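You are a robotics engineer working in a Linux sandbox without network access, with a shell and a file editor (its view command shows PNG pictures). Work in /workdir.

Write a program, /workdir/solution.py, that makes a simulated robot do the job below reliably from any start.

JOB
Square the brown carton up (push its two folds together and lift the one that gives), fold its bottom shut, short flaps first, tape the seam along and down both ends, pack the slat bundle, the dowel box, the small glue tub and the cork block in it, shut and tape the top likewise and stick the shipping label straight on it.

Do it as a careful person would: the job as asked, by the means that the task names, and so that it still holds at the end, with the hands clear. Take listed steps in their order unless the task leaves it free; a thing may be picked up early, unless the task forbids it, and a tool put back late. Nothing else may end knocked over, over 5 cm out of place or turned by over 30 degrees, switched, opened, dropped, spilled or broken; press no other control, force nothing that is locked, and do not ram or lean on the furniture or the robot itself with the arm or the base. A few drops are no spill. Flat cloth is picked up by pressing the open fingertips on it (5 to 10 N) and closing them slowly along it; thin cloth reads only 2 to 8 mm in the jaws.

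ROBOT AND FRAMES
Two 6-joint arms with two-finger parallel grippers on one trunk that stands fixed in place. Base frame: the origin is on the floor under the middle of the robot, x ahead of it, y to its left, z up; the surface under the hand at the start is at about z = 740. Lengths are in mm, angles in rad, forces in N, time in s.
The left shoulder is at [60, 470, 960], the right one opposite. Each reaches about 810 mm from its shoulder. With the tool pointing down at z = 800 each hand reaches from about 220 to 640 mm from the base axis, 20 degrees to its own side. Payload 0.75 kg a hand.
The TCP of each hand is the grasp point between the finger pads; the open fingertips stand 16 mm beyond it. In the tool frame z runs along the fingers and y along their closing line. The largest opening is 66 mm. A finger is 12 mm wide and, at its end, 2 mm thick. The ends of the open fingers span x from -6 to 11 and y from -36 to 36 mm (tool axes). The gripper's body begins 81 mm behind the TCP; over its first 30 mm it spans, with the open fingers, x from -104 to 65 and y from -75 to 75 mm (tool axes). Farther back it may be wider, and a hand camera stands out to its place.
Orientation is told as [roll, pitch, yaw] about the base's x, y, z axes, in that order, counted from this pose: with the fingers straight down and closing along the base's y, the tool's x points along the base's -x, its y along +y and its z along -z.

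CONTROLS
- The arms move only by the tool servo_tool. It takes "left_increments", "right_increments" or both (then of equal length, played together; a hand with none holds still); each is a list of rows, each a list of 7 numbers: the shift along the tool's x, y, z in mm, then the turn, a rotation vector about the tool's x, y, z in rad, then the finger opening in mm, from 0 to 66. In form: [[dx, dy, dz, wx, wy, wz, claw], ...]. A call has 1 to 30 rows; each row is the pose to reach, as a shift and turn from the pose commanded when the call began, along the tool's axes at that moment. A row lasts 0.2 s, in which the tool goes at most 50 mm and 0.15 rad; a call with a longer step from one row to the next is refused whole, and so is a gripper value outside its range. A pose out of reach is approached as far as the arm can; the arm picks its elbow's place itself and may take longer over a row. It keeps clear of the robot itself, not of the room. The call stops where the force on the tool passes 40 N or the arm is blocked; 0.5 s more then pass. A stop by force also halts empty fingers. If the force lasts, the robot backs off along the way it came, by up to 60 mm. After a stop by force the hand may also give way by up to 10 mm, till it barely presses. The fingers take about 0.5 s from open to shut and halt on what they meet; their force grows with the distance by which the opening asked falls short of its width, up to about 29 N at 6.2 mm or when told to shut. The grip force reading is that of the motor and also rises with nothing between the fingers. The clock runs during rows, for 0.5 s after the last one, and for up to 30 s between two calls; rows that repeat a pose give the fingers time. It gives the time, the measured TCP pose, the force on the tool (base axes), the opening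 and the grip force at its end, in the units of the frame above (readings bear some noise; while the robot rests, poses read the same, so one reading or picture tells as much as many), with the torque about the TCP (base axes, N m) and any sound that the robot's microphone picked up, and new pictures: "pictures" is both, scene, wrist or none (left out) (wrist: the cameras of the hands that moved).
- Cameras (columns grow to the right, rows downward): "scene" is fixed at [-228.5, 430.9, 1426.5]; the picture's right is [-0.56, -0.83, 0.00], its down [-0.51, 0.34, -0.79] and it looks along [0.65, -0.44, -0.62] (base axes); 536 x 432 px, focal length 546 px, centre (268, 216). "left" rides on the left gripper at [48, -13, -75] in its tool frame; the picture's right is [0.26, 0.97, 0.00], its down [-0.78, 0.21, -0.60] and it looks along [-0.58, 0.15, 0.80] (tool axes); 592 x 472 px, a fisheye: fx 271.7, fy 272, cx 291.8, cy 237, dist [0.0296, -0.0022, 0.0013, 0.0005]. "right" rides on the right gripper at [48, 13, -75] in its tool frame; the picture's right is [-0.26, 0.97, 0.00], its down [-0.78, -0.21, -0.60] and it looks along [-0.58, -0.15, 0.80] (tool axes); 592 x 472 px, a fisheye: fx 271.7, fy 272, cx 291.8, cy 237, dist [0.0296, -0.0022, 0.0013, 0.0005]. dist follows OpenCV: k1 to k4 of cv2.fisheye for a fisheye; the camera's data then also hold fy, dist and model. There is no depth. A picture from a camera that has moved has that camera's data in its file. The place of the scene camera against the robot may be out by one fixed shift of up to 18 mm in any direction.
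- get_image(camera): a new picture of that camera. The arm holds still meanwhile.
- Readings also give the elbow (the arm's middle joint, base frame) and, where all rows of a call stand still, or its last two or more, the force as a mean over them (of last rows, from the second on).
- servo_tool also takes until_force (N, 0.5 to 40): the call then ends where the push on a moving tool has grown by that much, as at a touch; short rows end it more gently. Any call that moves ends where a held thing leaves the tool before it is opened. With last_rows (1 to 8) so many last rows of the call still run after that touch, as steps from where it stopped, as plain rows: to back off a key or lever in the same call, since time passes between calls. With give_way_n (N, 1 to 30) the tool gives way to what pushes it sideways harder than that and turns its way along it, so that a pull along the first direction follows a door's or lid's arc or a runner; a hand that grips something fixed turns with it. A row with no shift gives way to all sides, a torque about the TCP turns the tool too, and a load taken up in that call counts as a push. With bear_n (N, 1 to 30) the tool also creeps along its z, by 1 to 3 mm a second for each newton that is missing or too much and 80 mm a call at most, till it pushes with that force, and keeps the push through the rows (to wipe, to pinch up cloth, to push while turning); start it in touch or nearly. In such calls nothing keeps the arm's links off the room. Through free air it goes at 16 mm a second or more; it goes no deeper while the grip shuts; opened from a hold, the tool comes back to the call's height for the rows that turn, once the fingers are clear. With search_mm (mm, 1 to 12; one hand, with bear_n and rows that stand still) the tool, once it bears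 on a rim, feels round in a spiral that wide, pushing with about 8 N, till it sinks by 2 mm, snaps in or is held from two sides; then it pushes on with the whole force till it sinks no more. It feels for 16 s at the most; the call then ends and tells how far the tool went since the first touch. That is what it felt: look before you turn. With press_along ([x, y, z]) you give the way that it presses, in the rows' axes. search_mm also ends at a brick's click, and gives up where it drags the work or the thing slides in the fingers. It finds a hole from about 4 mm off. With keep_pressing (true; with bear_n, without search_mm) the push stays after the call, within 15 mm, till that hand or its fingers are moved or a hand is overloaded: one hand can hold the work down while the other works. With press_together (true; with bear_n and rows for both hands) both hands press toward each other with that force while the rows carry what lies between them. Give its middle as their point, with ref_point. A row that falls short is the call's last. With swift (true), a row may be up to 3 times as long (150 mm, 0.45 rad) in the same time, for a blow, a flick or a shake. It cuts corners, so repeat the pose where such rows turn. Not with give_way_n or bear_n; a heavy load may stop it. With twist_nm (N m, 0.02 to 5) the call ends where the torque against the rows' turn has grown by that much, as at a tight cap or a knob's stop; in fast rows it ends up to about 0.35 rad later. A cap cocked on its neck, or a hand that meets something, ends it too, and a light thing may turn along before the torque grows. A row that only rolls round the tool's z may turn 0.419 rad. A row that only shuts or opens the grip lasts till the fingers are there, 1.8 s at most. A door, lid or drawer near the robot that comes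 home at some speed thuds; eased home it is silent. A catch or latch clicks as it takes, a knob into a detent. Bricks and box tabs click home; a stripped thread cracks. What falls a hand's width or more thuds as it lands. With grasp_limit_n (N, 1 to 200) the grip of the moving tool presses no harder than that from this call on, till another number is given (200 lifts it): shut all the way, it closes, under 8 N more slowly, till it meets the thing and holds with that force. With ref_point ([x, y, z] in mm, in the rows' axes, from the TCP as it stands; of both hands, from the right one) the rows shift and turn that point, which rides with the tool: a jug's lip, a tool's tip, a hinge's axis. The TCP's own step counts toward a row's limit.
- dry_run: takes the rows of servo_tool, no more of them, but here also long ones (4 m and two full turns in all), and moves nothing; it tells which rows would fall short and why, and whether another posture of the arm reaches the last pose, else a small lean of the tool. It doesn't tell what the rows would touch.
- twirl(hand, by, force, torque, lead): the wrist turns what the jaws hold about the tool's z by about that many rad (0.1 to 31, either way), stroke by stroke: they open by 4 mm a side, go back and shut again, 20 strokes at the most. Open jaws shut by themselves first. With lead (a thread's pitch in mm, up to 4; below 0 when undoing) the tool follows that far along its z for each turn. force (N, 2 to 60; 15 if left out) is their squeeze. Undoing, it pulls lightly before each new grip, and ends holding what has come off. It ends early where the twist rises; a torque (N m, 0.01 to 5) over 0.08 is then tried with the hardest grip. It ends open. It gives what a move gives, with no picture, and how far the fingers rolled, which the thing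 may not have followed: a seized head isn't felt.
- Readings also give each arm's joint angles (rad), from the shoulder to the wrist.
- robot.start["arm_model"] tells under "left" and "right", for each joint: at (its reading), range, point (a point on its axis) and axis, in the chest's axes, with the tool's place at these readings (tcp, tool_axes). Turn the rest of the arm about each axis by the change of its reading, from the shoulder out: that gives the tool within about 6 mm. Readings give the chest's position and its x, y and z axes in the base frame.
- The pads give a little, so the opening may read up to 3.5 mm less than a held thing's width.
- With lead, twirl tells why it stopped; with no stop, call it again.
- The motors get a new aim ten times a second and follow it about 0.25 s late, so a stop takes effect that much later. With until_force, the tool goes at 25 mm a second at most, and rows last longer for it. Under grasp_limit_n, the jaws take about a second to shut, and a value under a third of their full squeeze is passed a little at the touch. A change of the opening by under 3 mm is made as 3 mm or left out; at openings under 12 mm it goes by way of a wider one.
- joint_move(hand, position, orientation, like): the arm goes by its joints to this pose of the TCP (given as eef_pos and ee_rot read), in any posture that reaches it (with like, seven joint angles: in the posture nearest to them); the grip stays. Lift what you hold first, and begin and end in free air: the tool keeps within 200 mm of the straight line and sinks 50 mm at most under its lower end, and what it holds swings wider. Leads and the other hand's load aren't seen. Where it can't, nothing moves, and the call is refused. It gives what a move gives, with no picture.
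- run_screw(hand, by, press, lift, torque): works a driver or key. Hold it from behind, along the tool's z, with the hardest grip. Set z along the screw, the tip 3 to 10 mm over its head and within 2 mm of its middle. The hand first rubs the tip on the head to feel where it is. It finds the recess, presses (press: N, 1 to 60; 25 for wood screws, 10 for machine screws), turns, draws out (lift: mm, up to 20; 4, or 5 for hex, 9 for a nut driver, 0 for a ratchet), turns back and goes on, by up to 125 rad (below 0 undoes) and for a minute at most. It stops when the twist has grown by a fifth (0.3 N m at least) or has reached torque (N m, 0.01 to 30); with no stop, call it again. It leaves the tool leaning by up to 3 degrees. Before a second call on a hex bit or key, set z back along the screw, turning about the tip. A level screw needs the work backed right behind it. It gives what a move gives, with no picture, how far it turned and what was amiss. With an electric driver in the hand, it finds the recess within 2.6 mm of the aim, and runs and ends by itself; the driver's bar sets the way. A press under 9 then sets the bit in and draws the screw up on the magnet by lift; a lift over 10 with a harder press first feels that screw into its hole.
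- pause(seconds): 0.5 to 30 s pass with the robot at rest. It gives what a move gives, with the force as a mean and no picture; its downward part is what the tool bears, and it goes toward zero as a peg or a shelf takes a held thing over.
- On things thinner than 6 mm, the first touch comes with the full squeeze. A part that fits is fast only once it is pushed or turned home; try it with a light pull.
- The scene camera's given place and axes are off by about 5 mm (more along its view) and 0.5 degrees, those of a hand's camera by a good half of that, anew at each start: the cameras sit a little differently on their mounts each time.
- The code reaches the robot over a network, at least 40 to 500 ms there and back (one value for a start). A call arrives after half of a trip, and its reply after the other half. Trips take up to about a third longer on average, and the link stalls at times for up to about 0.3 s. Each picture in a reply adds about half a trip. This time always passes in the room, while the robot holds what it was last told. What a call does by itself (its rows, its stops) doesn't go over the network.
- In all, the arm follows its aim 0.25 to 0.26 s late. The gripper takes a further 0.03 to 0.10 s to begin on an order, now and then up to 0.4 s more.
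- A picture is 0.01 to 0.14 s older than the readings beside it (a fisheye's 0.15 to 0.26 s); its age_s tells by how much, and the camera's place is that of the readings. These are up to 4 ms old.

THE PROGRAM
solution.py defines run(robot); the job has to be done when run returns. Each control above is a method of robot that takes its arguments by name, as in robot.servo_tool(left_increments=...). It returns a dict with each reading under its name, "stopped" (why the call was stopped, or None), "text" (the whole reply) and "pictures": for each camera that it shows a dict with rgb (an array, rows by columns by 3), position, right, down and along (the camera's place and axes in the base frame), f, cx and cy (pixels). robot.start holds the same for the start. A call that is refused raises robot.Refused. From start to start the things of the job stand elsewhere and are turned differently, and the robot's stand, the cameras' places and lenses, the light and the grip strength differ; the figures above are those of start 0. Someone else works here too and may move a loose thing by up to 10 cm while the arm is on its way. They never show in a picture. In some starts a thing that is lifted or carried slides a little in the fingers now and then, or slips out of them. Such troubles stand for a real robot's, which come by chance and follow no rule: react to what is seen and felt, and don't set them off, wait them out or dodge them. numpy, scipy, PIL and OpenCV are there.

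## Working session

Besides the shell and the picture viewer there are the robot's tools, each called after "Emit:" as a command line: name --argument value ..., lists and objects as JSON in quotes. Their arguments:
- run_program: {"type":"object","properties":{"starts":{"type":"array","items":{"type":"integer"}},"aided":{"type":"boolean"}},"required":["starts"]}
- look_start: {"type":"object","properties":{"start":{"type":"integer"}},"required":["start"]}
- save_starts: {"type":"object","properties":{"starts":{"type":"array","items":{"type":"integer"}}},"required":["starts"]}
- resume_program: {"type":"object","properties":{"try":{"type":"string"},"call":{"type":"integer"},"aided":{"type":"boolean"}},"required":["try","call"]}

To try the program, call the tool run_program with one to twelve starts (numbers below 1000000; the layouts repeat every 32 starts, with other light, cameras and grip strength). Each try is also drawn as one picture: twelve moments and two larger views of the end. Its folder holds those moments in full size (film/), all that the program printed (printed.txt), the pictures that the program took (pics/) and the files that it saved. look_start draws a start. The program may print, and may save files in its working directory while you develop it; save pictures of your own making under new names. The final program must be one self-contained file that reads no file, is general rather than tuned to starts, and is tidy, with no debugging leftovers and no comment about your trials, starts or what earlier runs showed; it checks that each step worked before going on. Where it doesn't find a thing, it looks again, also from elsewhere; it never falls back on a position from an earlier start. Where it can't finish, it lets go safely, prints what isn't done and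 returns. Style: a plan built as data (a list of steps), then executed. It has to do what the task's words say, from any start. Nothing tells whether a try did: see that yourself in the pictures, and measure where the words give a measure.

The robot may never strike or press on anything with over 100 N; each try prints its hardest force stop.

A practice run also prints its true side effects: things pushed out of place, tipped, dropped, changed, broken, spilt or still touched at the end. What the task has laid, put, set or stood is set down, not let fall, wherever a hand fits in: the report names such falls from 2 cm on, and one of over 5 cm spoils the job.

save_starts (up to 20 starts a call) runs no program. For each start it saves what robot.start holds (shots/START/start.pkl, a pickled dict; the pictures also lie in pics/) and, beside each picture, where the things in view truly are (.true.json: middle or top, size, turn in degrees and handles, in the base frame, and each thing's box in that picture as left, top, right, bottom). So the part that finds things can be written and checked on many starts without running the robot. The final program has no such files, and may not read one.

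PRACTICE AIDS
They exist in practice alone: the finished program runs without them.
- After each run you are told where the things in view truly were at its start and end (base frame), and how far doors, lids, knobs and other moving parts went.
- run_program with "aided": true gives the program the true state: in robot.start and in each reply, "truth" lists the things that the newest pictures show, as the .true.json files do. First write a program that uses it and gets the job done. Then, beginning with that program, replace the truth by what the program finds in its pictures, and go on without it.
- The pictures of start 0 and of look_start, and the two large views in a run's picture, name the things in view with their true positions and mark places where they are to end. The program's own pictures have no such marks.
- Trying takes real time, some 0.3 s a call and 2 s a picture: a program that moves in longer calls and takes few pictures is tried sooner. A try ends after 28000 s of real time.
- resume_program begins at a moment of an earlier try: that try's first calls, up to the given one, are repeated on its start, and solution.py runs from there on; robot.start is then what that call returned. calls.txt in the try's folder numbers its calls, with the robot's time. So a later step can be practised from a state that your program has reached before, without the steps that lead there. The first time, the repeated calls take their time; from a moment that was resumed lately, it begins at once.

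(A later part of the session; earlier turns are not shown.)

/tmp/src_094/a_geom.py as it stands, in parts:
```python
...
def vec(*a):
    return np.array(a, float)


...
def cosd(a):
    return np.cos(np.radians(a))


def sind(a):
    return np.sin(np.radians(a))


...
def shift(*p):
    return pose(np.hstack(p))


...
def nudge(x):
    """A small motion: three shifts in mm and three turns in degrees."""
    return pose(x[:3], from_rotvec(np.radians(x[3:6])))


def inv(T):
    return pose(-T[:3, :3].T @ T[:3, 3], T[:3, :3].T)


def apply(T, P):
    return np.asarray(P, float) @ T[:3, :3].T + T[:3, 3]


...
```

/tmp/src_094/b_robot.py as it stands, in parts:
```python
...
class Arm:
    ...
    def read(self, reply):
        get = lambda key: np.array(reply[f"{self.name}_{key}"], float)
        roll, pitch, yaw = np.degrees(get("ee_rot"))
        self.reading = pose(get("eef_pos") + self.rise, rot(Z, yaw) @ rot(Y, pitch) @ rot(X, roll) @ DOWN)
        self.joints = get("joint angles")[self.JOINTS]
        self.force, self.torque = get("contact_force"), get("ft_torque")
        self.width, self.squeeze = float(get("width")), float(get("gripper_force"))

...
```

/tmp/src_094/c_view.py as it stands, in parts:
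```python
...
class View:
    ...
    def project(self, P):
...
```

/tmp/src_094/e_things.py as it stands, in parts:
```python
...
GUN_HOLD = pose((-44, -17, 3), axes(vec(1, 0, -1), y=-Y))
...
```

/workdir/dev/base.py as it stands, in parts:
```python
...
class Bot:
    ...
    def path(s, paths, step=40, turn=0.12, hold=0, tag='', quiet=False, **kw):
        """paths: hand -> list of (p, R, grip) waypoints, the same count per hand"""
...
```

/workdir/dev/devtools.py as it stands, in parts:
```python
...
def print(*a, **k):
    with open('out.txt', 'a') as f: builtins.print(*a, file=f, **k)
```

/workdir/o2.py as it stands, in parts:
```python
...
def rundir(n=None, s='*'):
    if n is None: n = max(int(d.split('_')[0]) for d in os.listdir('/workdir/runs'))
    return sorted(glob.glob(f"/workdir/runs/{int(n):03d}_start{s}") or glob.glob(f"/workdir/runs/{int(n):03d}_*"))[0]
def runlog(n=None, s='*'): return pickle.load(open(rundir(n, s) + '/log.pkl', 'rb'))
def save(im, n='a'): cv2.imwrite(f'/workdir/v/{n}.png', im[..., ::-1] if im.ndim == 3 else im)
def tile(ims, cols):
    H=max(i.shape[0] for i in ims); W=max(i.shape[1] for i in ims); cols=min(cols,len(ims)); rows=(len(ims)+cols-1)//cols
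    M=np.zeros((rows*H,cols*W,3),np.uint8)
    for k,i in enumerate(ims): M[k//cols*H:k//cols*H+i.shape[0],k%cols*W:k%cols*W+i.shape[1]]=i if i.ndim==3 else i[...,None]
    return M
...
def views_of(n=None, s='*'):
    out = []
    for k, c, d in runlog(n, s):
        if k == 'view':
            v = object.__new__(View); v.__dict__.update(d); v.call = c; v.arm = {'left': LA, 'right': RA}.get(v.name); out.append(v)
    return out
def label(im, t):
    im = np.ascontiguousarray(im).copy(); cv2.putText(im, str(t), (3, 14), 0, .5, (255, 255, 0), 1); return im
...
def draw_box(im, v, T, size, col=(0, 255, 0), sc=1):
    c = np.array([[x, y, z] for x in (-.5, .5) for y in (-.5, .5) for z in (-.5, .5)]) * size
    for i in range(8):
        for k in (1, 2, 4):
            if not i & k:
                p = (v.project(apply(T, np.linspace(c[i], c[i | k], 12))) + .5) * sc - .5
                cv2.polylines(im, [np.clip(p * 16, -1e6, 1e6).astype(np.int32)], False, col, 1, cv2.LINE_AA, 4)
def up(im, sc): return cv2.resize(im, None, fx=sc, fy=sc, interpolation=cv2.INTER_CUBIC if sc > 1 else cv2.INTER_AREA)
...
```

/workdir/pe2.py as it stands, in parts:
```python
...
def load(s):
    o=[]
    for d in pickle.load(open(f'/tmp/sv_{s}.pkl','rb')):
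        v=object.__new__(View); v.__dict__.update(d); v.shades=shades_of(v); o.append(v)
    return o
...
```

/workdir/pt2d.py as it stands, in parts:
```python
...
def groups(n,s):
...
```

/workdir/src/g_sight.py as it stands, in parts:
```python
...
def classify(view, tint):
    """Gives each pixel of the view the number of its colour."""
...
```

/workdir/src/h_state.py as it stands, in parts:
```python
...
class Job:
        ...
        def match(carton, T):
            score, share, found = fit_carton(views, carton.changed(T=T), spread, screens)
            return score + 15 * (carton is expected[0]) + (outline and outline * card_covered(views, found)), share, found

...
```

View /workdir/runs/095_start96/film.png

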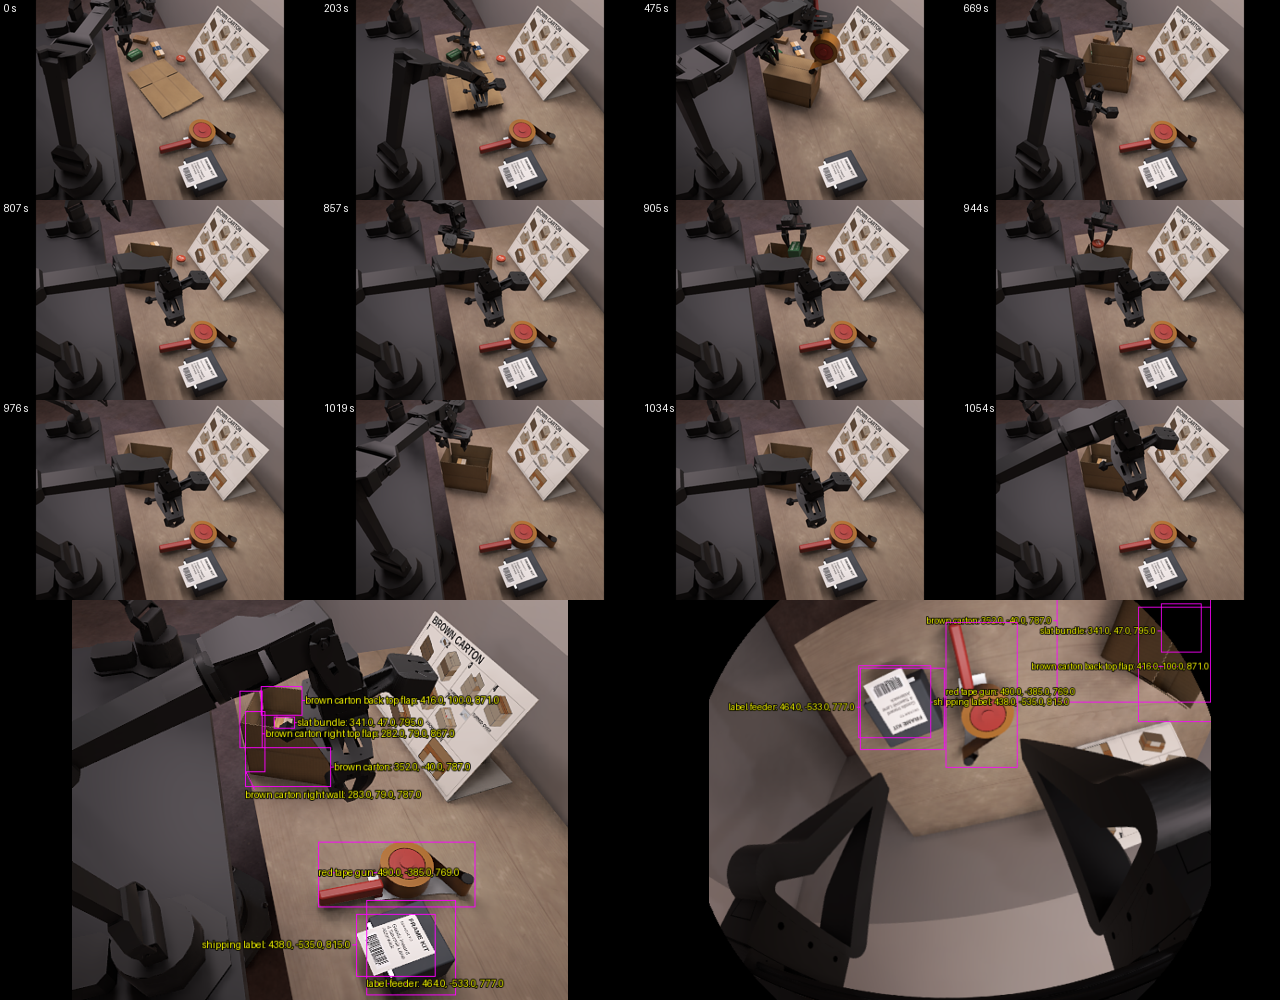

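```bash
cd /workdir; A=1 python3 f.py 95 126 | sed 's/.*<fold_back_flap 207>//' | cut -c1-5200; echo; A=1 python3 f.py 95 116 | sed 's/.*<fold_back_flap 697>//' | cut -c1-1200; grep -n "" runs/095_start116/calls.txt | sed -n '700,720p' | cut -c1-150
```

```text
==095_start126
; L#209 gun 78 0.80 531 -267 768 y1; pick 6.5 r2; L#216 gun 106 0.78 530 -269 769 y2 e -1 1 0 y1; gr gun 21.9 24.5 -0.4 1.6 0.; pick 20.0 r0; s 138 -8 -9 | 1 1 0 21.7; C#229 189 0.72 402 -70 866 y-31 c87 91 90 89 90 e3.5; G#231 gun 36 0.62 d 1 1 -10 r 0.1 9.8 -0.2 w21.7 true 0 3 -5; s 138 -8 -9 | 0 2 1 21.7; s 126 40 -9 -10 0 | -16 10 2 22.4 r; s 138 40 -9 | 0 1 2 21.8; ! 235 heard: snap; s 138 -8 -9 | 2 1 -1 21.8 snap; C#238 173 0.70 402 -70 867 y-31 c87 91 90 89 90 e3.6; G#240 gun 46 0.65 d 2 1 -10 r -0.9 11.6 0.9 w21.8 true 2 3 -5; s 138 -8 -9 | 2 1 0 21.8; s 126 40 -9 -12 0 | -22 11 2 22.9 rr; s 138 40 -9 | 1 1 2 21.8; s 134 72 0 | 1 1 0 21.8; s 94 71 8 | 1 2 0 21.8; C#248 133 0.67 401 -70 866 y-30 c86 92 90 89 90 e2.3; G#250 gun 65 0.72 d 11 2 -17 r -0.3 9 0.1 w21.8 true 4 3 -5; s 94 71 8 | 1 2 0 21.8; s 28 59 10 0 -14 | 3 2 -12 21.8; ! 253 heard: snap; s 28 71 10 | 0 2 2 21.8 snap; s 94 71 8 | 0 2 1 21.8; C#257 109 0.67 403 -68 864 y-31 c86 92 90 89 90 e3.0; G#259 gun 73 0.74 d 16 2 -22 r -0.8 8.1 0.1 w21.8 true 4 4 -6; s 94 71 8 | 1 0 -1 21.7; s 28 59 10 0 -18 | 3 0 -15 21.7; s 28 71 10 | 1 1 1 21.7; s 94 71 8 | 0 1 2 21.7; C#266 119 0.68 403 -68 864 y-30 c86 92 90 89 90 e2.7; G#268 gun 80 0.76 d 22 2 -26 r 0.2 7.6 -0.4 w21.7 true 4 3 -5; s 94 71 8 | 2 0 -2 21.7; s 28 59 10 0 -21 | 3 -2 -20 21.7; s 28 71 10 | 1 -1 -1 21.7; pick 20.0 l0; C#279 88 0.51 389 -56 863 y-26 c87 90 90 90 90 TRUE 388 -56 861 y-26 c88 52 88 61 89 0 0 1 0 a0; pick 20.0 l0; C#283 102 0.53 388 -55 863 y-26 c88 90 90 89 90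 TRUE 388 -56 861 y-26 c88 52 88 61 89 0 0 1 0 a0; s 28 71 10 | 2 -1 1 21.7; C#288 140 0.67 390 -53 863 y-26 c87 88 90 91 90 TRUE 390 -53 861 y-26 c88 88 90 62 90 3 0 1 0 a0; G#290 gun 81 0.70 d 23 1 -27 r 0.2 8.2 -0.7 w21.7 true 4 4 -5; s 28 71 10 | 1 0 0 21.7; s -106 59 12 0 -14 | 0 -1 -17 21.7; s -106 71 12 | 0 1 1 21.7; s 28 71 10 | 2 -1 -1 21.7; C#301 153 0.67 390 -53 863 y-26 c87 90 90 90 90 TRUE 390 -53 861 y-26 c88 90 90 63 90 3 0 1 0 a0; G#303 gun 80 0.68 d 23 1 -28 r 0.4 9.5 -1.3 w21.7 true 4 3 -6; s 28 71 10 | 2 -1 -1 21.7; s -106 59 12 0 -18 | 2 -2 -19 21.7; s -106 71 12 | 3 0 0 21.7; s 28 71 10 | 2 -1 0 21.7; C#314 144 0.64 390 -53 863 y-26 c87 90 90 90 90 TRUE 390 -53 861 y-26 c88 90 90 61 90 3 0 1 0 a1; G#316 gun 78 0.68 d 23 1 -29 r 0.7 9.1 -1.3 w21.7 true 4 3 -5; s 28 71 10 | 2 -1 -1 21.7; s -106 59 12 0 -21 | 3 -2 -21 21.7; s -106 71 12 | 1 0 1 21.7; s -134 68 45 | -1 0 0 21.7; s -138 42 67 | -1 0 -2 21.7; C#328 168 0.60 389 -52 863 y-27 c88 89 90 90 90 TRUE 390 -53 861 y-26 c88 90 90 53 90 3 0 1 0 a0; G#330 gun 55 0.58 d 23 2 -27 r 1.6 10.6 -3 w21.7 true 6 2 -4; s -138 42 67 | -1 0 -1 21.7; s -126 0 67 8 0 | 19 7 -2 21.7; s -138 0 67 | 1 2 -1 21.7; s -138 42 67 | 1 1 -1 21.7; C#337 184 0.61 390 -52 863 y-27 c88 89 90 90 90 TRUE 391 -53 861 y-26 c89 90 90 53 90 3 0 1 0 a0; G#339 gun 46 0.54 d 23 1 -26 r 2 12.5 0.3 w21.7 true 6 2 -5; s -138 42 67 | 0 1 -1 21.7; s -126 0 67 10 0 | 17 10 16 23.1; s -138 0 67 | 0 0 0 22.1; s -138 42 67 | -1 1 -1 22.1; C#346 191 0.64 394 -53 863 y-27 c93 89 90 91 90 TRUE 395 -55 861 y-26 c92 90 90 53 90 3 0 1 0 a0; G#348 gun 48 0.55 d 23 -1 -26 r 1.6 12.5 -0.4 w22.1 true 6 1 -5; s -138 42 67 | -2 0 -2 22.1; s -126 0 67 12 0 | 26 7 -2 22.1; s -138 0 67 | 0 0 0 22.2; s -126 2 67 8 | 25 7 -1 22.2; s -126 2 46 8 | 22 5 0 22.1; s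 -126 2 40 10 | 20 4 2 22.1; s -126 2 34 13 | 20 3 3 22.4; Trying to shut and tape the bottom: the tape is not cut.; pick 20.0 l0; C#370 1421 0.67 395 -55 865 y-26 c91 54 88 53 87 e3.9; L#373 dowel 40 0.75 534 549 756 y-166 e 1 0 -1 y-1; L#373 tub 47 0.76 694 171 755 y-172 e 0 -1 -2 y-0; L#373 slat 52 0.66 505 409 754 y-158 e 0 -1 -1 y0; L#373 feeder -90 0.00 479 -419 816 y-85 e -1 0 1 y1; L#373 cork 61 0.74 647 372 752 y-150 e 1 1 -2 y-0; <start_afresh 373>; pick 9.9 r0; G#377 gun 89 0.75 d 7 0 -13 r -1.2 10.6 -2.5 w22.3 true 5 -2 -10; down -9 0 3 | 2 -1 1; L#385 gun 109 0.77 528 -273 770 y-2 e -1 1 1 y0; <put_back 385>; pick 20.0 r0; C#392 236 0.64 395 -55 865 y-26 c91 55 89 53 87 TRUE 394 -54 861 y-26 c92 53 89 53 89 2 0 1 0 a1; C#397 225 0.62 395 -56 864 y-26 c92 54 91 90 90 e3.1; <fold_front_flap 397>; pick 16.3 l0; C#402 174 0.66 396 -56 863 y-26 c91 54 92 90 90 e2.7; C#408 224 0.72 396 -55 863 y-26 c91 94 90 89 90 e1.9; <fold_back_flap 408>; L#410 gun 80 0.81 529 -272 768 y-2; pick 7.3 r0; L#415 gun 104 0.76 528 -273 769 y-2 e -1 0 0 y0; gr gun 21.8 24.6 0.6 -0.2 1.5; pick 20.0 r0; s 138 -8 -9 | 1 0 -3 21.7; C#426 208 0.73 394 -56 865 y-26 c91 92 90 89 90 TRUE 394 -55 862 y-26 c92 90 90 90 90 2 0 1 0 a1; G#428 gun 47 0.67 d 1 1 -7 r 0.6 5.1 0.2 w21.7 true -1 2 -3; s 138 -8 -9 | 0 1 -2 21.7; s 126 40 -9 -10 0 | -19 11 0 22.2 r; s 138 40 -9 | 0 2 -1 21.8 r; s 134 72 0 | 0 1 -1 21.8; s 94 71 8 | 0 1 -2 21.8; C#436 148 0.72 393 -55 865 y-26 c90 92 90 89 90 e2.9; G#438 gun 67 0.75 d 6 3 -11 r -0.4 4.7 -1.2 w21.8 true 1 3 -3; s 94 71 8 | 2 0 2 21.8; s 28 59 10 0 -14 | 5 -1 -9 21.7 rrr; s 28 71 10 | 2 0 1 21.7; pick 20.0 l0; C#449 163 0.66 395 -53 863 y-26 c91 90 90 91 90 e1.9; s 28 71 10 | 1 -1 -2 21.7; C#455 166 0.69 394 -54 863 y-26 c91 91 90 91 90 e1.8; G#457 gun 70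 0.69 d 10 2 -14 r -0.8 5.3 -1.2 w21.7 true 2 3 -2; s 28 71 10 | -2 0 0 21.


==095_start116
; L#699 gun 60 0.77 583 -374 768 y48 e -1 -1 -1 y2; pick 7.5 r0; L#706 gun 143 0.81 582 -373 769 y47 e -2 0 0 y1; gr gun 21.7 23.0 -0.6 0.4 0.7; pick 20.0 r0; REFUSED 716 servo_tool row 1 steps farther than a row can; nothing moved 0; Trying to shut and tape the top: row 1 steps farther than a row can; nothing moved.; pick 20.0 l0; C#732 1420 0.76 389 -48 789 y-40 c92 53 89 53 87 e1.3; L#735 feeder -7 0.27 327 -476 814 y-101 e -1 -3 -1 y-4; <start_afresh 735>; pick 10.0 r0; G#740 gun 106 0.76 d 1 1 -3 r 0.5 3.1 0.9 w21.7 true 1 -1 -2; down -1 -1 0 | 3 -2 5; L#748 gun 146 0.81 585 -376 769 y47 e -1 0 0 y1; <put_back 748>; pick 19.5 r1; C#755 375 0.79 388 -47 790 y-40 c91 53 89 53 87 e2.6; C#760 332 0.78 388 -47 789 y-40 c91 52 90 92 90 e2.6; <fold_front_flap 760>; pick 18.2 l0; C#766 272 0.76 389 -47 789 y-40 c91 52 91 92 89 e2.3; C#772 187 0.75 388 -47 788 y-40 c91 92 90 87 90 e1.5; <fold_back_flap 772>; L#774 gun 63 0.77 585 -376 768 y48 e -1 -1 -1 y2; pick 7.5 r0; L#783 gun 145 0.80 585 -376 769 y47 e -1 0 0 y1; gr gun 21.7 23.0 -0.1 -3 1.7; pick 20.0 r0; REFUSED 797 servo_tool row 1 steps farther 0; Trying to shut and tape the top: row 1 steps farther than a row can; nothing mov
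700:700 1388.4 s servo_tool
701:701 1389.9 s joint_move
702:702 1392.4 s servo_tool
703:703 1396.1 s servo_tool
704:704 1397.8 s servo_tool
705:705 1397.9 s get_image
706:706 1398.2 s get_image
707:707 1401.2 s servo_tool
708:708 1402.2 s servo_tool
709:709 1403.9 s servo_tool
710:710 1405.0 s servo_tool
711:711 1406.1 s servo_tool
712:712 1407.2 s servo_tool
713:713 1409.4 s servo_tool
714:714 1412.5 s servo_tool
715:715 1419.4 s servo_tool
716:716 1421.3 s servo_tool
717:717 1422.3 s joint_move
718:718 1424.2 s servo_tool
719:719 1425.5 s servo_tool
720:720 1427.5 s servo_tool
```

```bash
cd /workdir; cat ct.py; cat py; grep -h "G#.* gun .*true" runs/09[1345]*/out.txt | sed 's/[][]/ /g' | awk '{n=NF; e1=$6-$(n-2); e2=$8-$n; printf "%d %d\n", e1, e2}' | python3 -c "
import sys,numpy as np
a=np.loadtxt(sys.stdin); print(len(a), a.mean(0), a.std(0), np.percentile(np.hypot(*a.T),[50,75,90,95,99]))"; for d in runs/09[345]*; do echo -n "$(echo $d | sed 's/.*start//'): "; grep -h "G#.* gun .*true" $d/out.txt | sed 's/[][]/ /g' | awk '{n=NF; e=sqrt(($6-$(n-2))^2+($8-$n)^2); t=sqrt($(n-2)^2+$n^2); if(e>m)m=e; if(t>mt)mt=t; if($11>r)r=$11} END{printf "e%.0f t%.0f r%.0f | ", m, mt, r}'; done
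```

```text
from o2 import *
def groups(run, s):
    L = runlog(run, s); vs = {v.call: v for v in views_of(run, s)}
    for v in vs.values():
        if getattr(v, 'robot_balls', None) is None:
            b = [arm_balls(a, *v.hands[a.name][1:]) for a in (LA, RA)]; T, _, w = v.hands['right']
            v.robot_balls = np.concatenate(b + [placed(T @ inv(GUN_HOLD), GUN_BALLS)] * int(20 < w < 25 and v.step in ('tape_seam', 'put_back', 'take_gun', 'return_gun', 'make_room')))
    groups.views = vs
    for k, n, d in L:
        if k == 'carton':
            yield n, d, lambda n=n, d=d: [classify(vs[c], d['tints'][vs[c].name]) for c in (n - 2, n - 1, n)]
def crop(v, c, cs=(), size=330):
    uv = v.project(c.T[:3, 3] + 20 * Z).astype(int); r = 100 if v.arm is None else 220; im = up(v.rgb, 2)
    for k, col in zip(cs, ((0, 255, 0), (255, 0, 255))):
        for T, s in k.boxes()[4:8]: draw_box(im, v, T, s, col, 2)
    uv = np.clip(uv, r, np.array(v.rgb.shape[1::-1]) - r)
    return cv2.resize(cv2.getRectSubPix(im, (4 * r, 4 * r), tuple(map(float, 2 * uv))), (size, size), interpolation=cv2.INTER_AREA)
#!/bin/bash
cd /workdir; PYTHONPATH=$PYTHONPATH:/workdir exec python3 "$@"
449 [ 1.29398664 -1.75723831] [3.75686269 3.80263037] [ 2.23606798  3.          5.09901951 11.3137085  28.00233837]
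48: e7 t9 r13 | 49: e4 t6 r8 | 50: e2 t6 r9 | 51: e5 t5 r6 | 52: e4 t11 r14 | 53: e0 t0 r0 | 54: e4 t6 r7 | 55: e8 t18 r11 | 56: e3 t9 r11 | 57: e2 t7 r10 | 58: e6 t5 r4 | 59: e5 t4 r8 | 60: e3 t6 r8 | 61: e0 t0 r0 | 62: e12 t5 r3 | 63: e5 t9 r10 | 64: e3 t7 r8 | 65: e2 t5 r7 | 66: e4 t5 r8 | 67: e3 t8 r11 | 81: e4 t9 r11 | 83: e0 t0 r0 | 85: e4 t6 r12 | 87: e6 t6 r10 | 100: e5 t5 r6 | 103: e3 t1 r1 | 106: e3 t12 r13 | 115: e4 t4 r6 | 116: e3 t7 r6 | 117: e2 t12 r14 | 125: e23 t23 r15 | 126: e31 t11 r12 | 96: e4 t5 r6 | 97: e5 t11 r13 | 98: e2 t5 r5 | 99: e2 t8 r10 | 
```

```bash
cd /workdir; cat o2.py; grep "G#.* gun" runs/095_start125/out.txt | cut -c1-90; A=1 SKIP=C,L,pick,G,grip,down,in,P python3 f.py 95 125 | sed 's/.*<stand_up/</' | cut -c1-3500
```

```text
import glob, pickle, os, json, sys
for f in sorted(glob.glob('/workdir/src/*.py')): exec(compile(open(f).read(), f, 'exec'))
np.set_printoptions(precision=2, suppress=True, linewidth=200)
def shot(s):
    d = pickle.load(open(f'/workdir/shots/{s}/start.pkl', 'rb')); th = {}
    for c in ['scene', 'left', 'right']:
        for t in json.load(open(f'/workdir/shots/{s}/pics/000_{c}.true.json'))['things']: th.setdefault(t['name'], dict(t))
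    return d, th
def rundir(n=None, s='*'):
    if n is None: n = max(int(d.split('_')[0]) for d in os.listdir('/workdir/runs'))
    return sorted(glob.glob(f"/workdir/runs/{int(n):03d}_start{s}") or glob.glob(f"/workdir/runs/{int(n):03d}_*"))[0]
def runlog(n=None, s='*'): return pickle.load(open(rundir(n, s) + '/log.pkl', 'rb'))
def save(im, n='a'): cv2.imwrite(f'/workdir/v/{n}.png', im[..., ::-1] if im.ndim == 3 else im)
def tile(ims, cols):
    H=max(i.shape[0] for i in ims); W=max(i.shape[1] for i in ims); cols=min(cols,len(ims)); rows=(len(ims)+cols-1)//cols
    M=np.zeros((rows*H,cols*W,3),np.uint8)
    for k,i in enumerate(ims): M[k//cols*H:k//cols*H+i.shape[0],k%cols*W:k%cols*W+i.shape[1]]=i if i.ndim==3 else i[...,None]
    return M
_d = shot(15)[0]; LA, RA = Arm('left', _d), Arm('right', _d)
def views_of(n=None, s='*'):
    out = []
    for k, c, d in runlog(n, s):
        if k == 'view':
            v = object.__new__(View); v.__dict__.update(d); v.call = c; v.arm = {'left': LA, 'right': RA}.get(v.name); out.append(v)
    return out
def label(im, t):
    im = np.ascontiguousarray(im).copy(); cv2.putText(im, str(t), (3, 14), 0, .5, (255, 255, 0), 1); return im
def panels(T, wall=2, flaps={}):
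    """dict name -> (pose, size) ; pose origin at panel centre"""
    out = {}; t = 3.5
    P = T @ shift(-110, 0, t / 2)
    for name, w, a in (('f', 220, wall), ('r', 150, 180 - wall), ('b', 220, wall), ('l', 150, 0)):
        M = P @ shift(w / 2, 0, -t / 2); h = 45.5 if w == 220 else 42
        out[name + 'w'] = (M, vec(w, 2 * h, t))
        for e, s in (('b', -1), ('t', 1)):
            out[name + e + 'f'] = (M @ shift(0, s * h, 0) @ turn(X, s * flaps.get(name + e + 'f', 0)) @ shift(0, s * 37.5, 0), vec(w - 6, 75, t))
        P = P @ shift(w, 0, 0) @ turn(Y, -a)
    return out
def draw_box(im, v, T, size, col=(0, 255, 0), sc=1):
    c = np.array([[x, y, z] for x in (-.5, .5) for y in (-.5, .5) for z in (-.5, .5)]) * size
    for i in range(8):
        for k in (1, 2, 4):
            if not i & k:
                p = (v.project(apply(T, np.linspace(c[i], c[i | k], 12))) + .5) * sc - .5
                cv2.polylines(im, [np.clip(p * 16, -1e6, 1e6).astype(np.int32)], False, col, 1, cv2.LINE_AA, 4)
def up(im, sc): return cv2.resize(im, None, fx=sc, fy=sc, interpolation=cv2.INTER_CUBIC if sc > 1 else cv2.INTER_AREA)
def show(n, calls, cols=3, sc=1, crop=None, s='*'):
    ims = []
    for v in views_of(n, s):
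        if calls is None or v.call in calls:
            im = v.rgb if crop is None else v.rgb[crop[1]:crop[3], crop[0]:crop[2]]
            ims.append(label(up(im, sc), f'{v.call}{v.name}'))
    save(tile(ims, cols))
def rectify(v, T, x0, x1, y0, y1, sc=3, grid=20):
    xs, ys = np.arange(x0, x1, 1 / sc), np.arange(y1, y0, -1 / sc)
    G = np.stack([*np.meshgrid(xs, ys), np.zeros((len(ys), len(xs)))], -1)
    uv = v.project(apply(T, G)).astype(np.float32); im = cv2.remap(v.rgb, uv[..., 0], uv[..., 1], cv2.INTER_CUBIC)
    if grid:
        for x in range(int(np.ceil(x0 / grid)) * grid, int(x1), grid):
            cv2.putText(im, str(x), (int((x - x0) * sc) - 8, 10), 0, .35, (255, 255, 0), 1)
            for y in range(int(np.ceil(y0 / grid)) * grid, int(y1), grid):
                cv2.circle(im, (int((x - x0) * sc), int((y1 - y) * sc)), 1, (0, 255, 0), -1)
                cv2.putText(im, str(y), (0, int((y1 - y) * sc) + 4), 0, .35, (255, 255, 0), 1)
    return im
def explain(options, scenes):
    """what limits each arm's best path, and the hand-hand distance"""
    tracks = []
    for arm, paths in options.items():
        rs = [rate(arm, p, scenes) for p in paths]; k = int(np.argmax([r[0] for r in rs])); m, qs = rs[k]; p = paths[k]
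        print(arm.name, [round(max(-99, r[0])) for r in rs])
        if qs is None:
            for n, w in enumerate(p): print('   ', n, [(q.round(1).tolist(), round(ease(arm, q))) for q in arm.postures(w[0])])
            continue
        print('  ease', [round(ease(arm, q)) for q in qs]); print('  dist', [round(s.distance(arm_balls(arm, q, 0)[len(FINGER_BALLS):])) for q, s in zip(qs, itertools.cycle(scenes))])
        tracks.append([loaded_balls(arm, q, w[1]) for q, w in zip(qs, p)])
    if len(tracks) == 2: print('  hands', [round(d) for d in map(ball_distance, *tracks)])
  G#207 gun 30 0.48 d -4 0 -5 r [ 2.1  7.7 -0.6] w21.8 true -2 1 -8
  G#217 gun 26 0.46 d -4 0 -6 r [ 3.9 10.3 -2.7] w21.8 true 9 1 -7
  G#228 gun 25 0.43 d 0 1 -9 r [1.  8.2 0.2] w21.8 true 18 1 -8
  G#241 gun 19 0.42 d -1 2 -10 r [-1.   7.3  1.2] w21.8 true 22 1 -7
  G#262 gun 32 0.48 d -3 0 -10 r [ 0.1  6.1 -1.3] w22.1 true 15 -2 -4
  G#271 gun 33 0.50 d -2 1 -10 r [-0.1  5.2 -2.1] w21.8 true 12 1 -3
  G#293 gun 34 0.52 d 2 0 -11 r [-0.1  7.1 -1.8] w21.8 true 10 1 -3
  G#306 gun 41 0.56 d 3 2 -10 r [ 0.6  9.5 -2.5] w21.8 true 10 2 -4
  G#319 gun 42 0.57 d 5 3 -8 r [ 2.  10.  -2.3] w21.8 true 10 2 -5
  G#333 gun 45 0.55 d 7 2 -8 r [-0.   9.  -1.6] w21.8 true 11 1 -4
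  G#342 gun 36 0.52 d 12 0 -11 r [ 0.4 10.5 -4.9] w22.8 true 12 -3 -6
  G#353 gun 56 0.59 d 13 0 -11 r [ 0.7 11.1 -4.6] w22.8 true 14 -5 -6
  G#366 gun 62 0.70 d 11 0 -17 r [-1.3 12.1 -0.8] w21.8 true 10 -2 -16
  G#476 gun 27 0.46 d 2 1 -9 r [-1.   7.1 -0.3] w21.8 true -2 0 -5
  G#488 gun 32 0.50 d 0 2 -10 r [ 0.2 12.   0.5] w21.8 true 1 1 -5
  G#510 gun 40 0.56 d -1 3 -8 r [-0.5 14.7 -2. ] w21.8 true 1 1 -4
  G#523 gun 33 0.47 d 1 3 -10 r [ 0.5 14.3  0.1] w21.8 true 2 0 -4
  G#535 gun 65 0.71 d 3 -1 -10 r [-0.9 11.7 -3.5] w22.4 true 2 -4 -10
  G#846 gun 36 0.48 d -1 -1 -9 r [-0.2  9.3 -0.7] w21.8 true 0 1 -9
  G#856 gun 70 0.61 d 1 1 -12 r [ 0.8 12.1  1.4] w21.8 true 2 2 -10
  G#868 gun 58 0.58 d 3 2 -13 r [ 0.6 12.5  1.1] w21.8 true 4 2 -10
  G#888 gun 47 0.53 d 3 2 -14 r [-0.4 12.6  0.7] w21.8 true 4 1 -10
  G#901 gun 42 0.58 d 4 3 -14 r [ 0.7 15.2 -0.5] w21.8 true 5 0 -8
  G#912 gun 96 0.74 d 7 0 -14 r [-0.3 12.9 -1.3] w21.8 true 6 -2 -14

==095_start125
< 130>; <fold_short_flaps 146>; <fold_front_flap 172>; <fold_back_flap 184>; s 138 -8 -9 | 0 1 2 21.8; s 138 -8 -9 | 0 -1 0 21.8; s 126 40 -9 -10 0 | -18 10 -2 22.4; s 138 40 -9 | -1 1 0 21.8; s 138 -8 -9 | 1 0 0 21.8; s 138 -8 -9 | 0 0 1 21.8; s 126 40 -9 -12 0 | -21 10 2 22.8 r; s 138 40 -9 | 1 0 2 21.8; ! 223 heard: snap; s 138 -8 -9 | 1 -1 0 21.8 snap; s 138 -8 -9 | -1 0 0 21.8; s 126 40 -9 -15 0 | -24 10 3 23.1 r; s 138 40 -9 | 0 0 3 21.8; s 134 72 0 | -1 -1 -1 21.8; s 94 71 8 | 1 1 0 21.8 r; s 94 71 8 | 0 0 5 21.8; s 28 59 10 0 -14 | 12 -4 8 23.8 r; s 28 71 10 | -4 -3 -1 22.1 r; s 94 71 8 | 2 0 0 22.1; s 94 71 8 | 1 2 1 22.1 r; s 28 59 10 0 -18 | 12 -1 9 23.4 r; s 28 71 10 | 2 -2 0 21.8; s 94 71 8 | -1 2 -1 21.8; s 94 71 8 | 0 -2 -1 21.8; s 28 59 10 0 -21 | 16 -6 7 23.1; ! 276 heard: snap, r; s 28 71 10 | -1 1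 -2 21.8 snap, r; s 28 71 10 | 1 0 -2 21.8; s 28 71 10 | -1 0 1 21.8; ! 298 heard: snap; s -106 59 12 0 -14 | 5 -1 6 21.8 snap; s -106 71 12 | -1 2 1 21.8; s 28 71 10 | -2 1 2 21.8; s 28 71 10 | 0 1 1 21.8; s -106 59 12 0 -18 | 4 -1 4 21.8; s -106 71 12 | 0 2 1 21.8; s 28 71 10 | -1 1 2 21.8; s 28 71 10 | 0 1 1 21.8; s -106 59 12 0 -21 | 5 1 3 21.8; s -106 71 12 | 0 1 0 21.8; s -134 68 45 | -1 1 -1 21.8; s -138 42 67 | 0 0 -2 21.8; s -138 42 67 | -1 1 -1 21.8; s -126 0 67 8 0 | 11 3 -4 22.8 r; s -138 0 67 | 1 3 -1 22.8; s -138 42 67 | 0 2 -1 22.8; s -138 42 67 | 1 -1 0 22.8; s -126 0 67 10 0 | 16 3 -1 22.8; s -138 0 67 | 1 -1 3 22.8; s -138 42 67 | 1 -1 -1 22.8; s -138 42 67 | 0 0 0 22.8; s -126 0 67 12 0 | 19 5 1 22.8 r; s -138 0 67 | 0 1 2 22.8; s -126 2 67 8 | 17 4 0 22.8; ! 359 heard: snap; s -126 2 46 8 | 19 3 1 22.8 snap; <tape_seam 362>; <put_back 374>; tape 49 50 87 85 82 1 0 0 7 101 95; tape 49 54 87 85 85 0 1 1 10 101 101; tape 13 15 84 82 85 0 0 0 2 91 89; Trying to shut and tape the bottom: the tape does not cover the whole seam.; <start_afresh 416>; tape 10 16 84 86 86 1 0 0 1 98 87; tape 15 16 85 81 82 1 0 0 3 96 99; tape 11 13 85 85 84 2 0 0 2 87 92; <fold_back_flap 437>; s 138 -8 -9 | 2 -1 0 21.8; s 138 -8 -9 | 0 1 0 21.8; s 126 40 -9 -10 0 | -18 13 -1 22.8; s 138 40 -9 | -1 0 0 21.8; s 134 72 0 | -1 0 -2 21.8; s 94 71 8 | 0 1 -1 21.8; s 94 71 8 | 1 1 0 21.8; s 28 59 10 0 -14 | 5 0 1 21.8 rrr; s 28 71 10 | -2 1 2 21.8; s 28 71 10 | -1 2 5 21.8; s 28 71 10 | -1 1 -1 21.8; s -106 59 12 0 -14 | 2 -2 2 21.8 rrrr r; s -106 71 12 | -2 -1 2 21.8; s -134 68 45 | -1 0 0 21.8; s -138 42 67 | 1 1 0 21.8; s -138 42 67 | 1 1 -1 21.8; s -126 0 67 8 0 | 9 1 0 22.4 rr; s -138 0 67 | 0 2 0 22.4; s -126 2 67 8 | 8 2 -2 22.4; ! 528 heard: snap; s -126 2 46 8 | 14 0 -3 22.8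 snap; <tape_seam 531>; <put_back 543>; tape 8 10 84 84 83 83 82 84 80 91 89; <check_tape 554>; <keep_room 557>; <park 559>; <turn_over 580>; <park 585>; <slat 622>; <dowel 658>; <tub 693>; <cork 726>; <slide_to_work 746>; <fold_short_flaps 761>; <tuck_front_flap 776>; ! 784 row 9 left hand: the held thing left the tool; <fold_front_flap 806>; <fold_back_flap 818>; s 138 -8 -9 | 1 2 0 21.8; s 138 -8 -9 | 1 1 -1 21.8; s 126 40 -9 -10 0 | -18 10 0 22.4 r; s 138 40 -9 | 2 2 0 21.8; s 138 -8 -9 | 0 0 -1 21.8; s 138 -8 -9 | -1 2 -1 21.8; s 126 40 -9 -12 0 | -23 11 0 23.1 rsnap, rr; s 138 40 -9 | 0 1 2 21.8; s 134 72 0 | 0 -1 -2 21.8; s 94 71 8 | 0 1 1 21.8; s 94 71 8 | 0 0 -2 21.8; s 28 59 10 0 -14 | 5 -1 0 21.8 rrr; s 28 71 10 | 1 -1 -3 21.8; s 28 71 10 | -1 0 -1 21.8; s 28 71 10 | 0 0 -1 21.8; s -106 59 12 0 -14 | 5 -1 0 21.8 rrr r; s -106 71 12 | 0 0 -2 21.8; s -
```

```bash
cd /workdir; rm -f v/a.png; cat > /tmp/a.py <<'EOF'
from o2 import *
ims = []
for s, c in ((126, 290), (125, 241), (97, None)):
    vs = views_of(95, s)
    if c is None:
        import re; c = int(re.findall(r'G#(\d+) gun', open(rundir(95, s) + '/out.txt').read())[3])
    for v in vs:
        if v.call in (c - 1, c): ims.append(label(v.rgb, f'{s} {v.call}'))
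save(tile(ims[1::2] + ims[::2], 3))
EOF
./py /tmp/a.py
```

```text
(no output)
```

View /workdir/v/a.png

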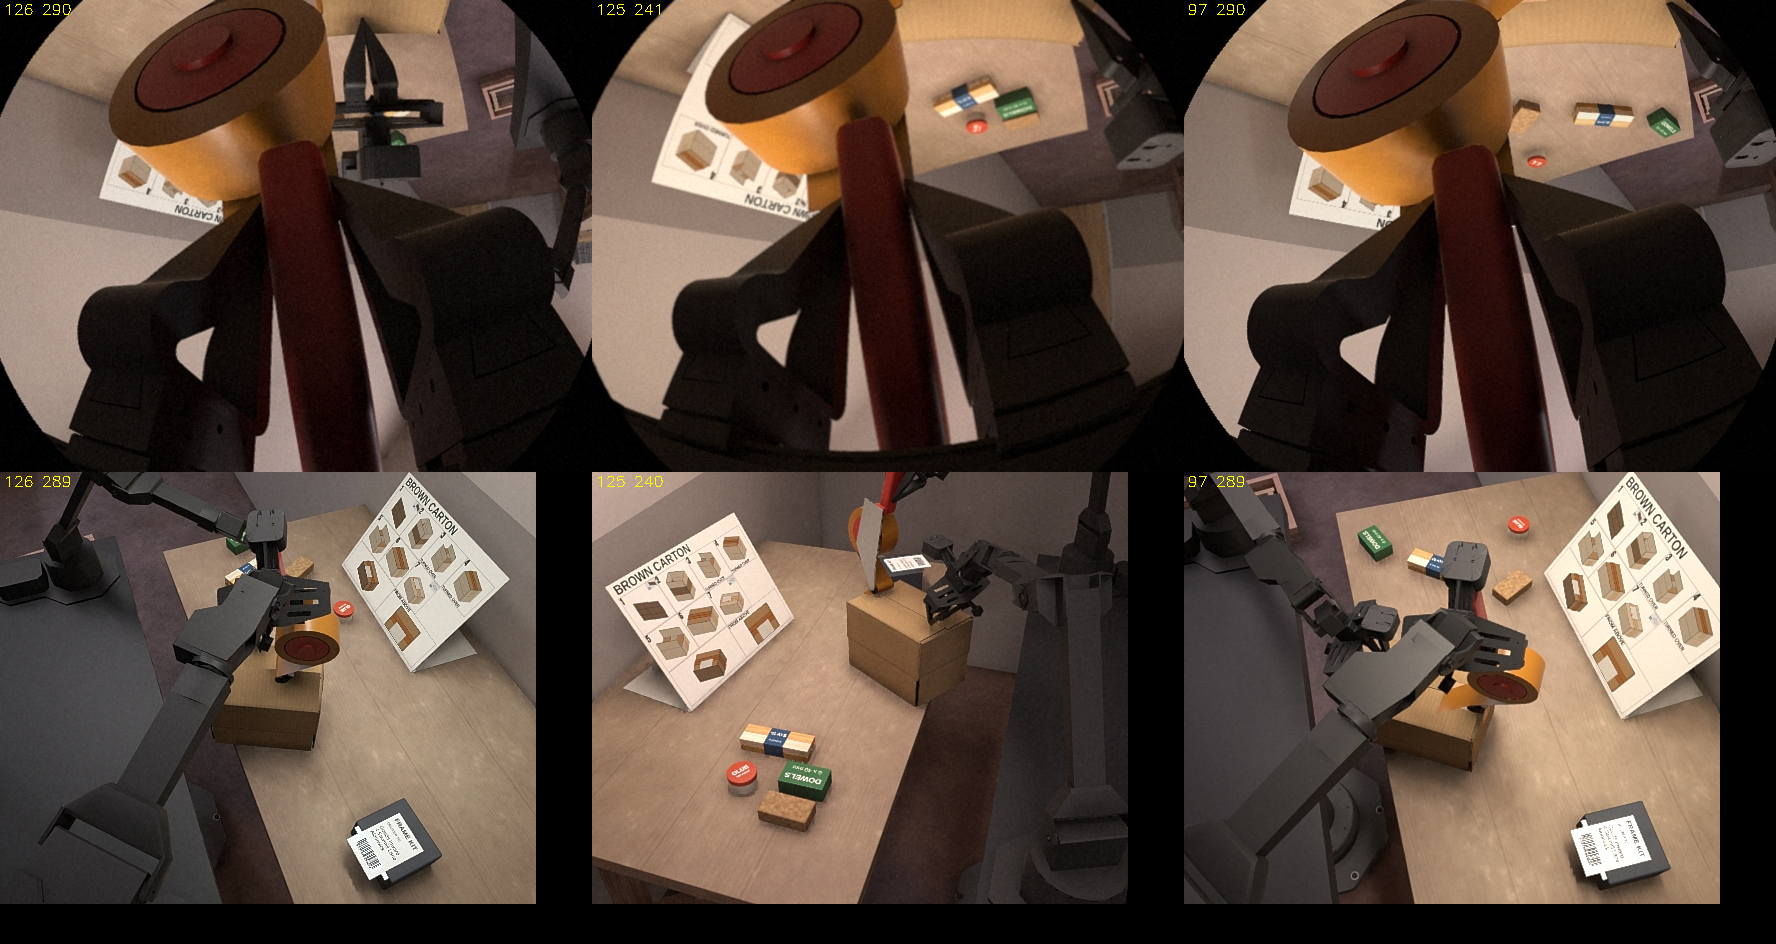

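```bash
cd /workdir; rm -f v/a.png; cat > gd.py <<'EOF'
"""collects in-hand gun views with truth -> /tmp/gun.pkl"""
from o2 import *
import re
out = []
for d in sorted(glob.glob('runs/09[345]*')):
    if not os.path.exists(d + '/log.pkl'): continue
    n, s = int(d[5:8]), int(d.split('start')[1])
    try: L = runlog(n, s)
    except Exception: continue
    tints = {}
    for k, c, x in L:
        if k == 'carton': tints.update(x['tints'])
    vs = {c: x for k, c, x in L if k == 'view'}
    for l in open(d + '/out.txt'):
        m = re.match(r'\s*G#(\d+) gun (\S+) (\S+) d (\S+) (\S+) (\S+) r \[(.*)\] w(\S+)(?: true (\S+) (\S+) (\S+))?', l)
        if m:
            c = int(m[1]); keep = lambda v: {k: x for k, x in v.items() if k not in ('truth', 'shades', 'colours')}
            out.append(dict(run=n, start=s, call=c, views=[keep(vs[c - 1]), keep(vs[c])], tints=tints, d=vec(*m.groups()[3:6]), r=vec(*m[7].split()), share=float(m[3]), true=m[9] and vec(*m.groups()[8:11])))
pickle.dump(out, open('/tmp/gun.pkl', 'wb')); print(len(out), sorted({(o['run'], o['start']) for o in out}))
EOF
./py gd.py; cat > /tmp/g.py <<'EOF'
from o2 import *
G = pickle.load(open('/tmp/gun.pkl', 'rb'))
def vs(o):
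    out = []
    for d in o['views']:
        v = object.__new__(View); v.__dict__.update(d); v.arm = {'left': LA, 'right': RA}.get(v.name); out.append(classify(v, o['tints'][v.name]))
    return out
def nominal(o): return o['views'][1]['hands']['right'][0] @ inv(GUN_HOLD)
def get(s, c): return next(o for o in G if o['start'] == s and o['call'] == c)
def circ(im, v, T, c, r, col, sc):
    p = (v.project(apply(T, [vec(*c) + r * vec(cosd(a), sind(a), 0) for a in range(0, 361, 6)])) + .5) * sc - .5
    cv2.polylines(im, [np.clip(p * 16, -1e6, 1e6).astype(np.int32)], False, col, 1, cv2.LINE_AA, 4)
PAL = np.uint8([(60,60,60),(100,120,140),(0,0,255),(0,160,0),(120,255,200),(200,180,160),(220,170,90),(255,120,0),(255,0,0),(255,255,255)])
EOF
cp /tmp/g.py g.py; cat > /tmp/a.py <<'EOF'
from g import *
ims = []
for s, c in ((126, 231), (126, 290), (125, 241), (97, 290)):
    o = get(s, c); v = vs(o)[1]; im = up(np.uint8(255 * (v.rgb / 255) ** .6), 2)
    for d, col in ((o['d'], (0, 255, 255)), (o['true'], (0, 255, 0))):
        T = nominal(o) @ nudge(np.r_[d, o['r']])
        circ(im, v, T, (35, 8, 27), 37, col, 2); circ(im, v, T, (35, 8, 24), 55, col, 2); draw_box(im, v, T @ shift(-88, -17, 0), vec(129, 20, 26), col, 2)
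    ims += [im[:500, 150:800], up(PAL[v.colours], 2)[:500, 150:800]]
save(tile(ims[::2] + ims[1::2][1:3], 3))
EOF
./py /tmp/a.py
```

```text
143 [(95, 96), (95, 97), (95, 98), (95, 99), (95, 100), (95, 103), (95, 106), (95, 115), (95, 116), (95, 117), (95, 125), (95, 126)]
```

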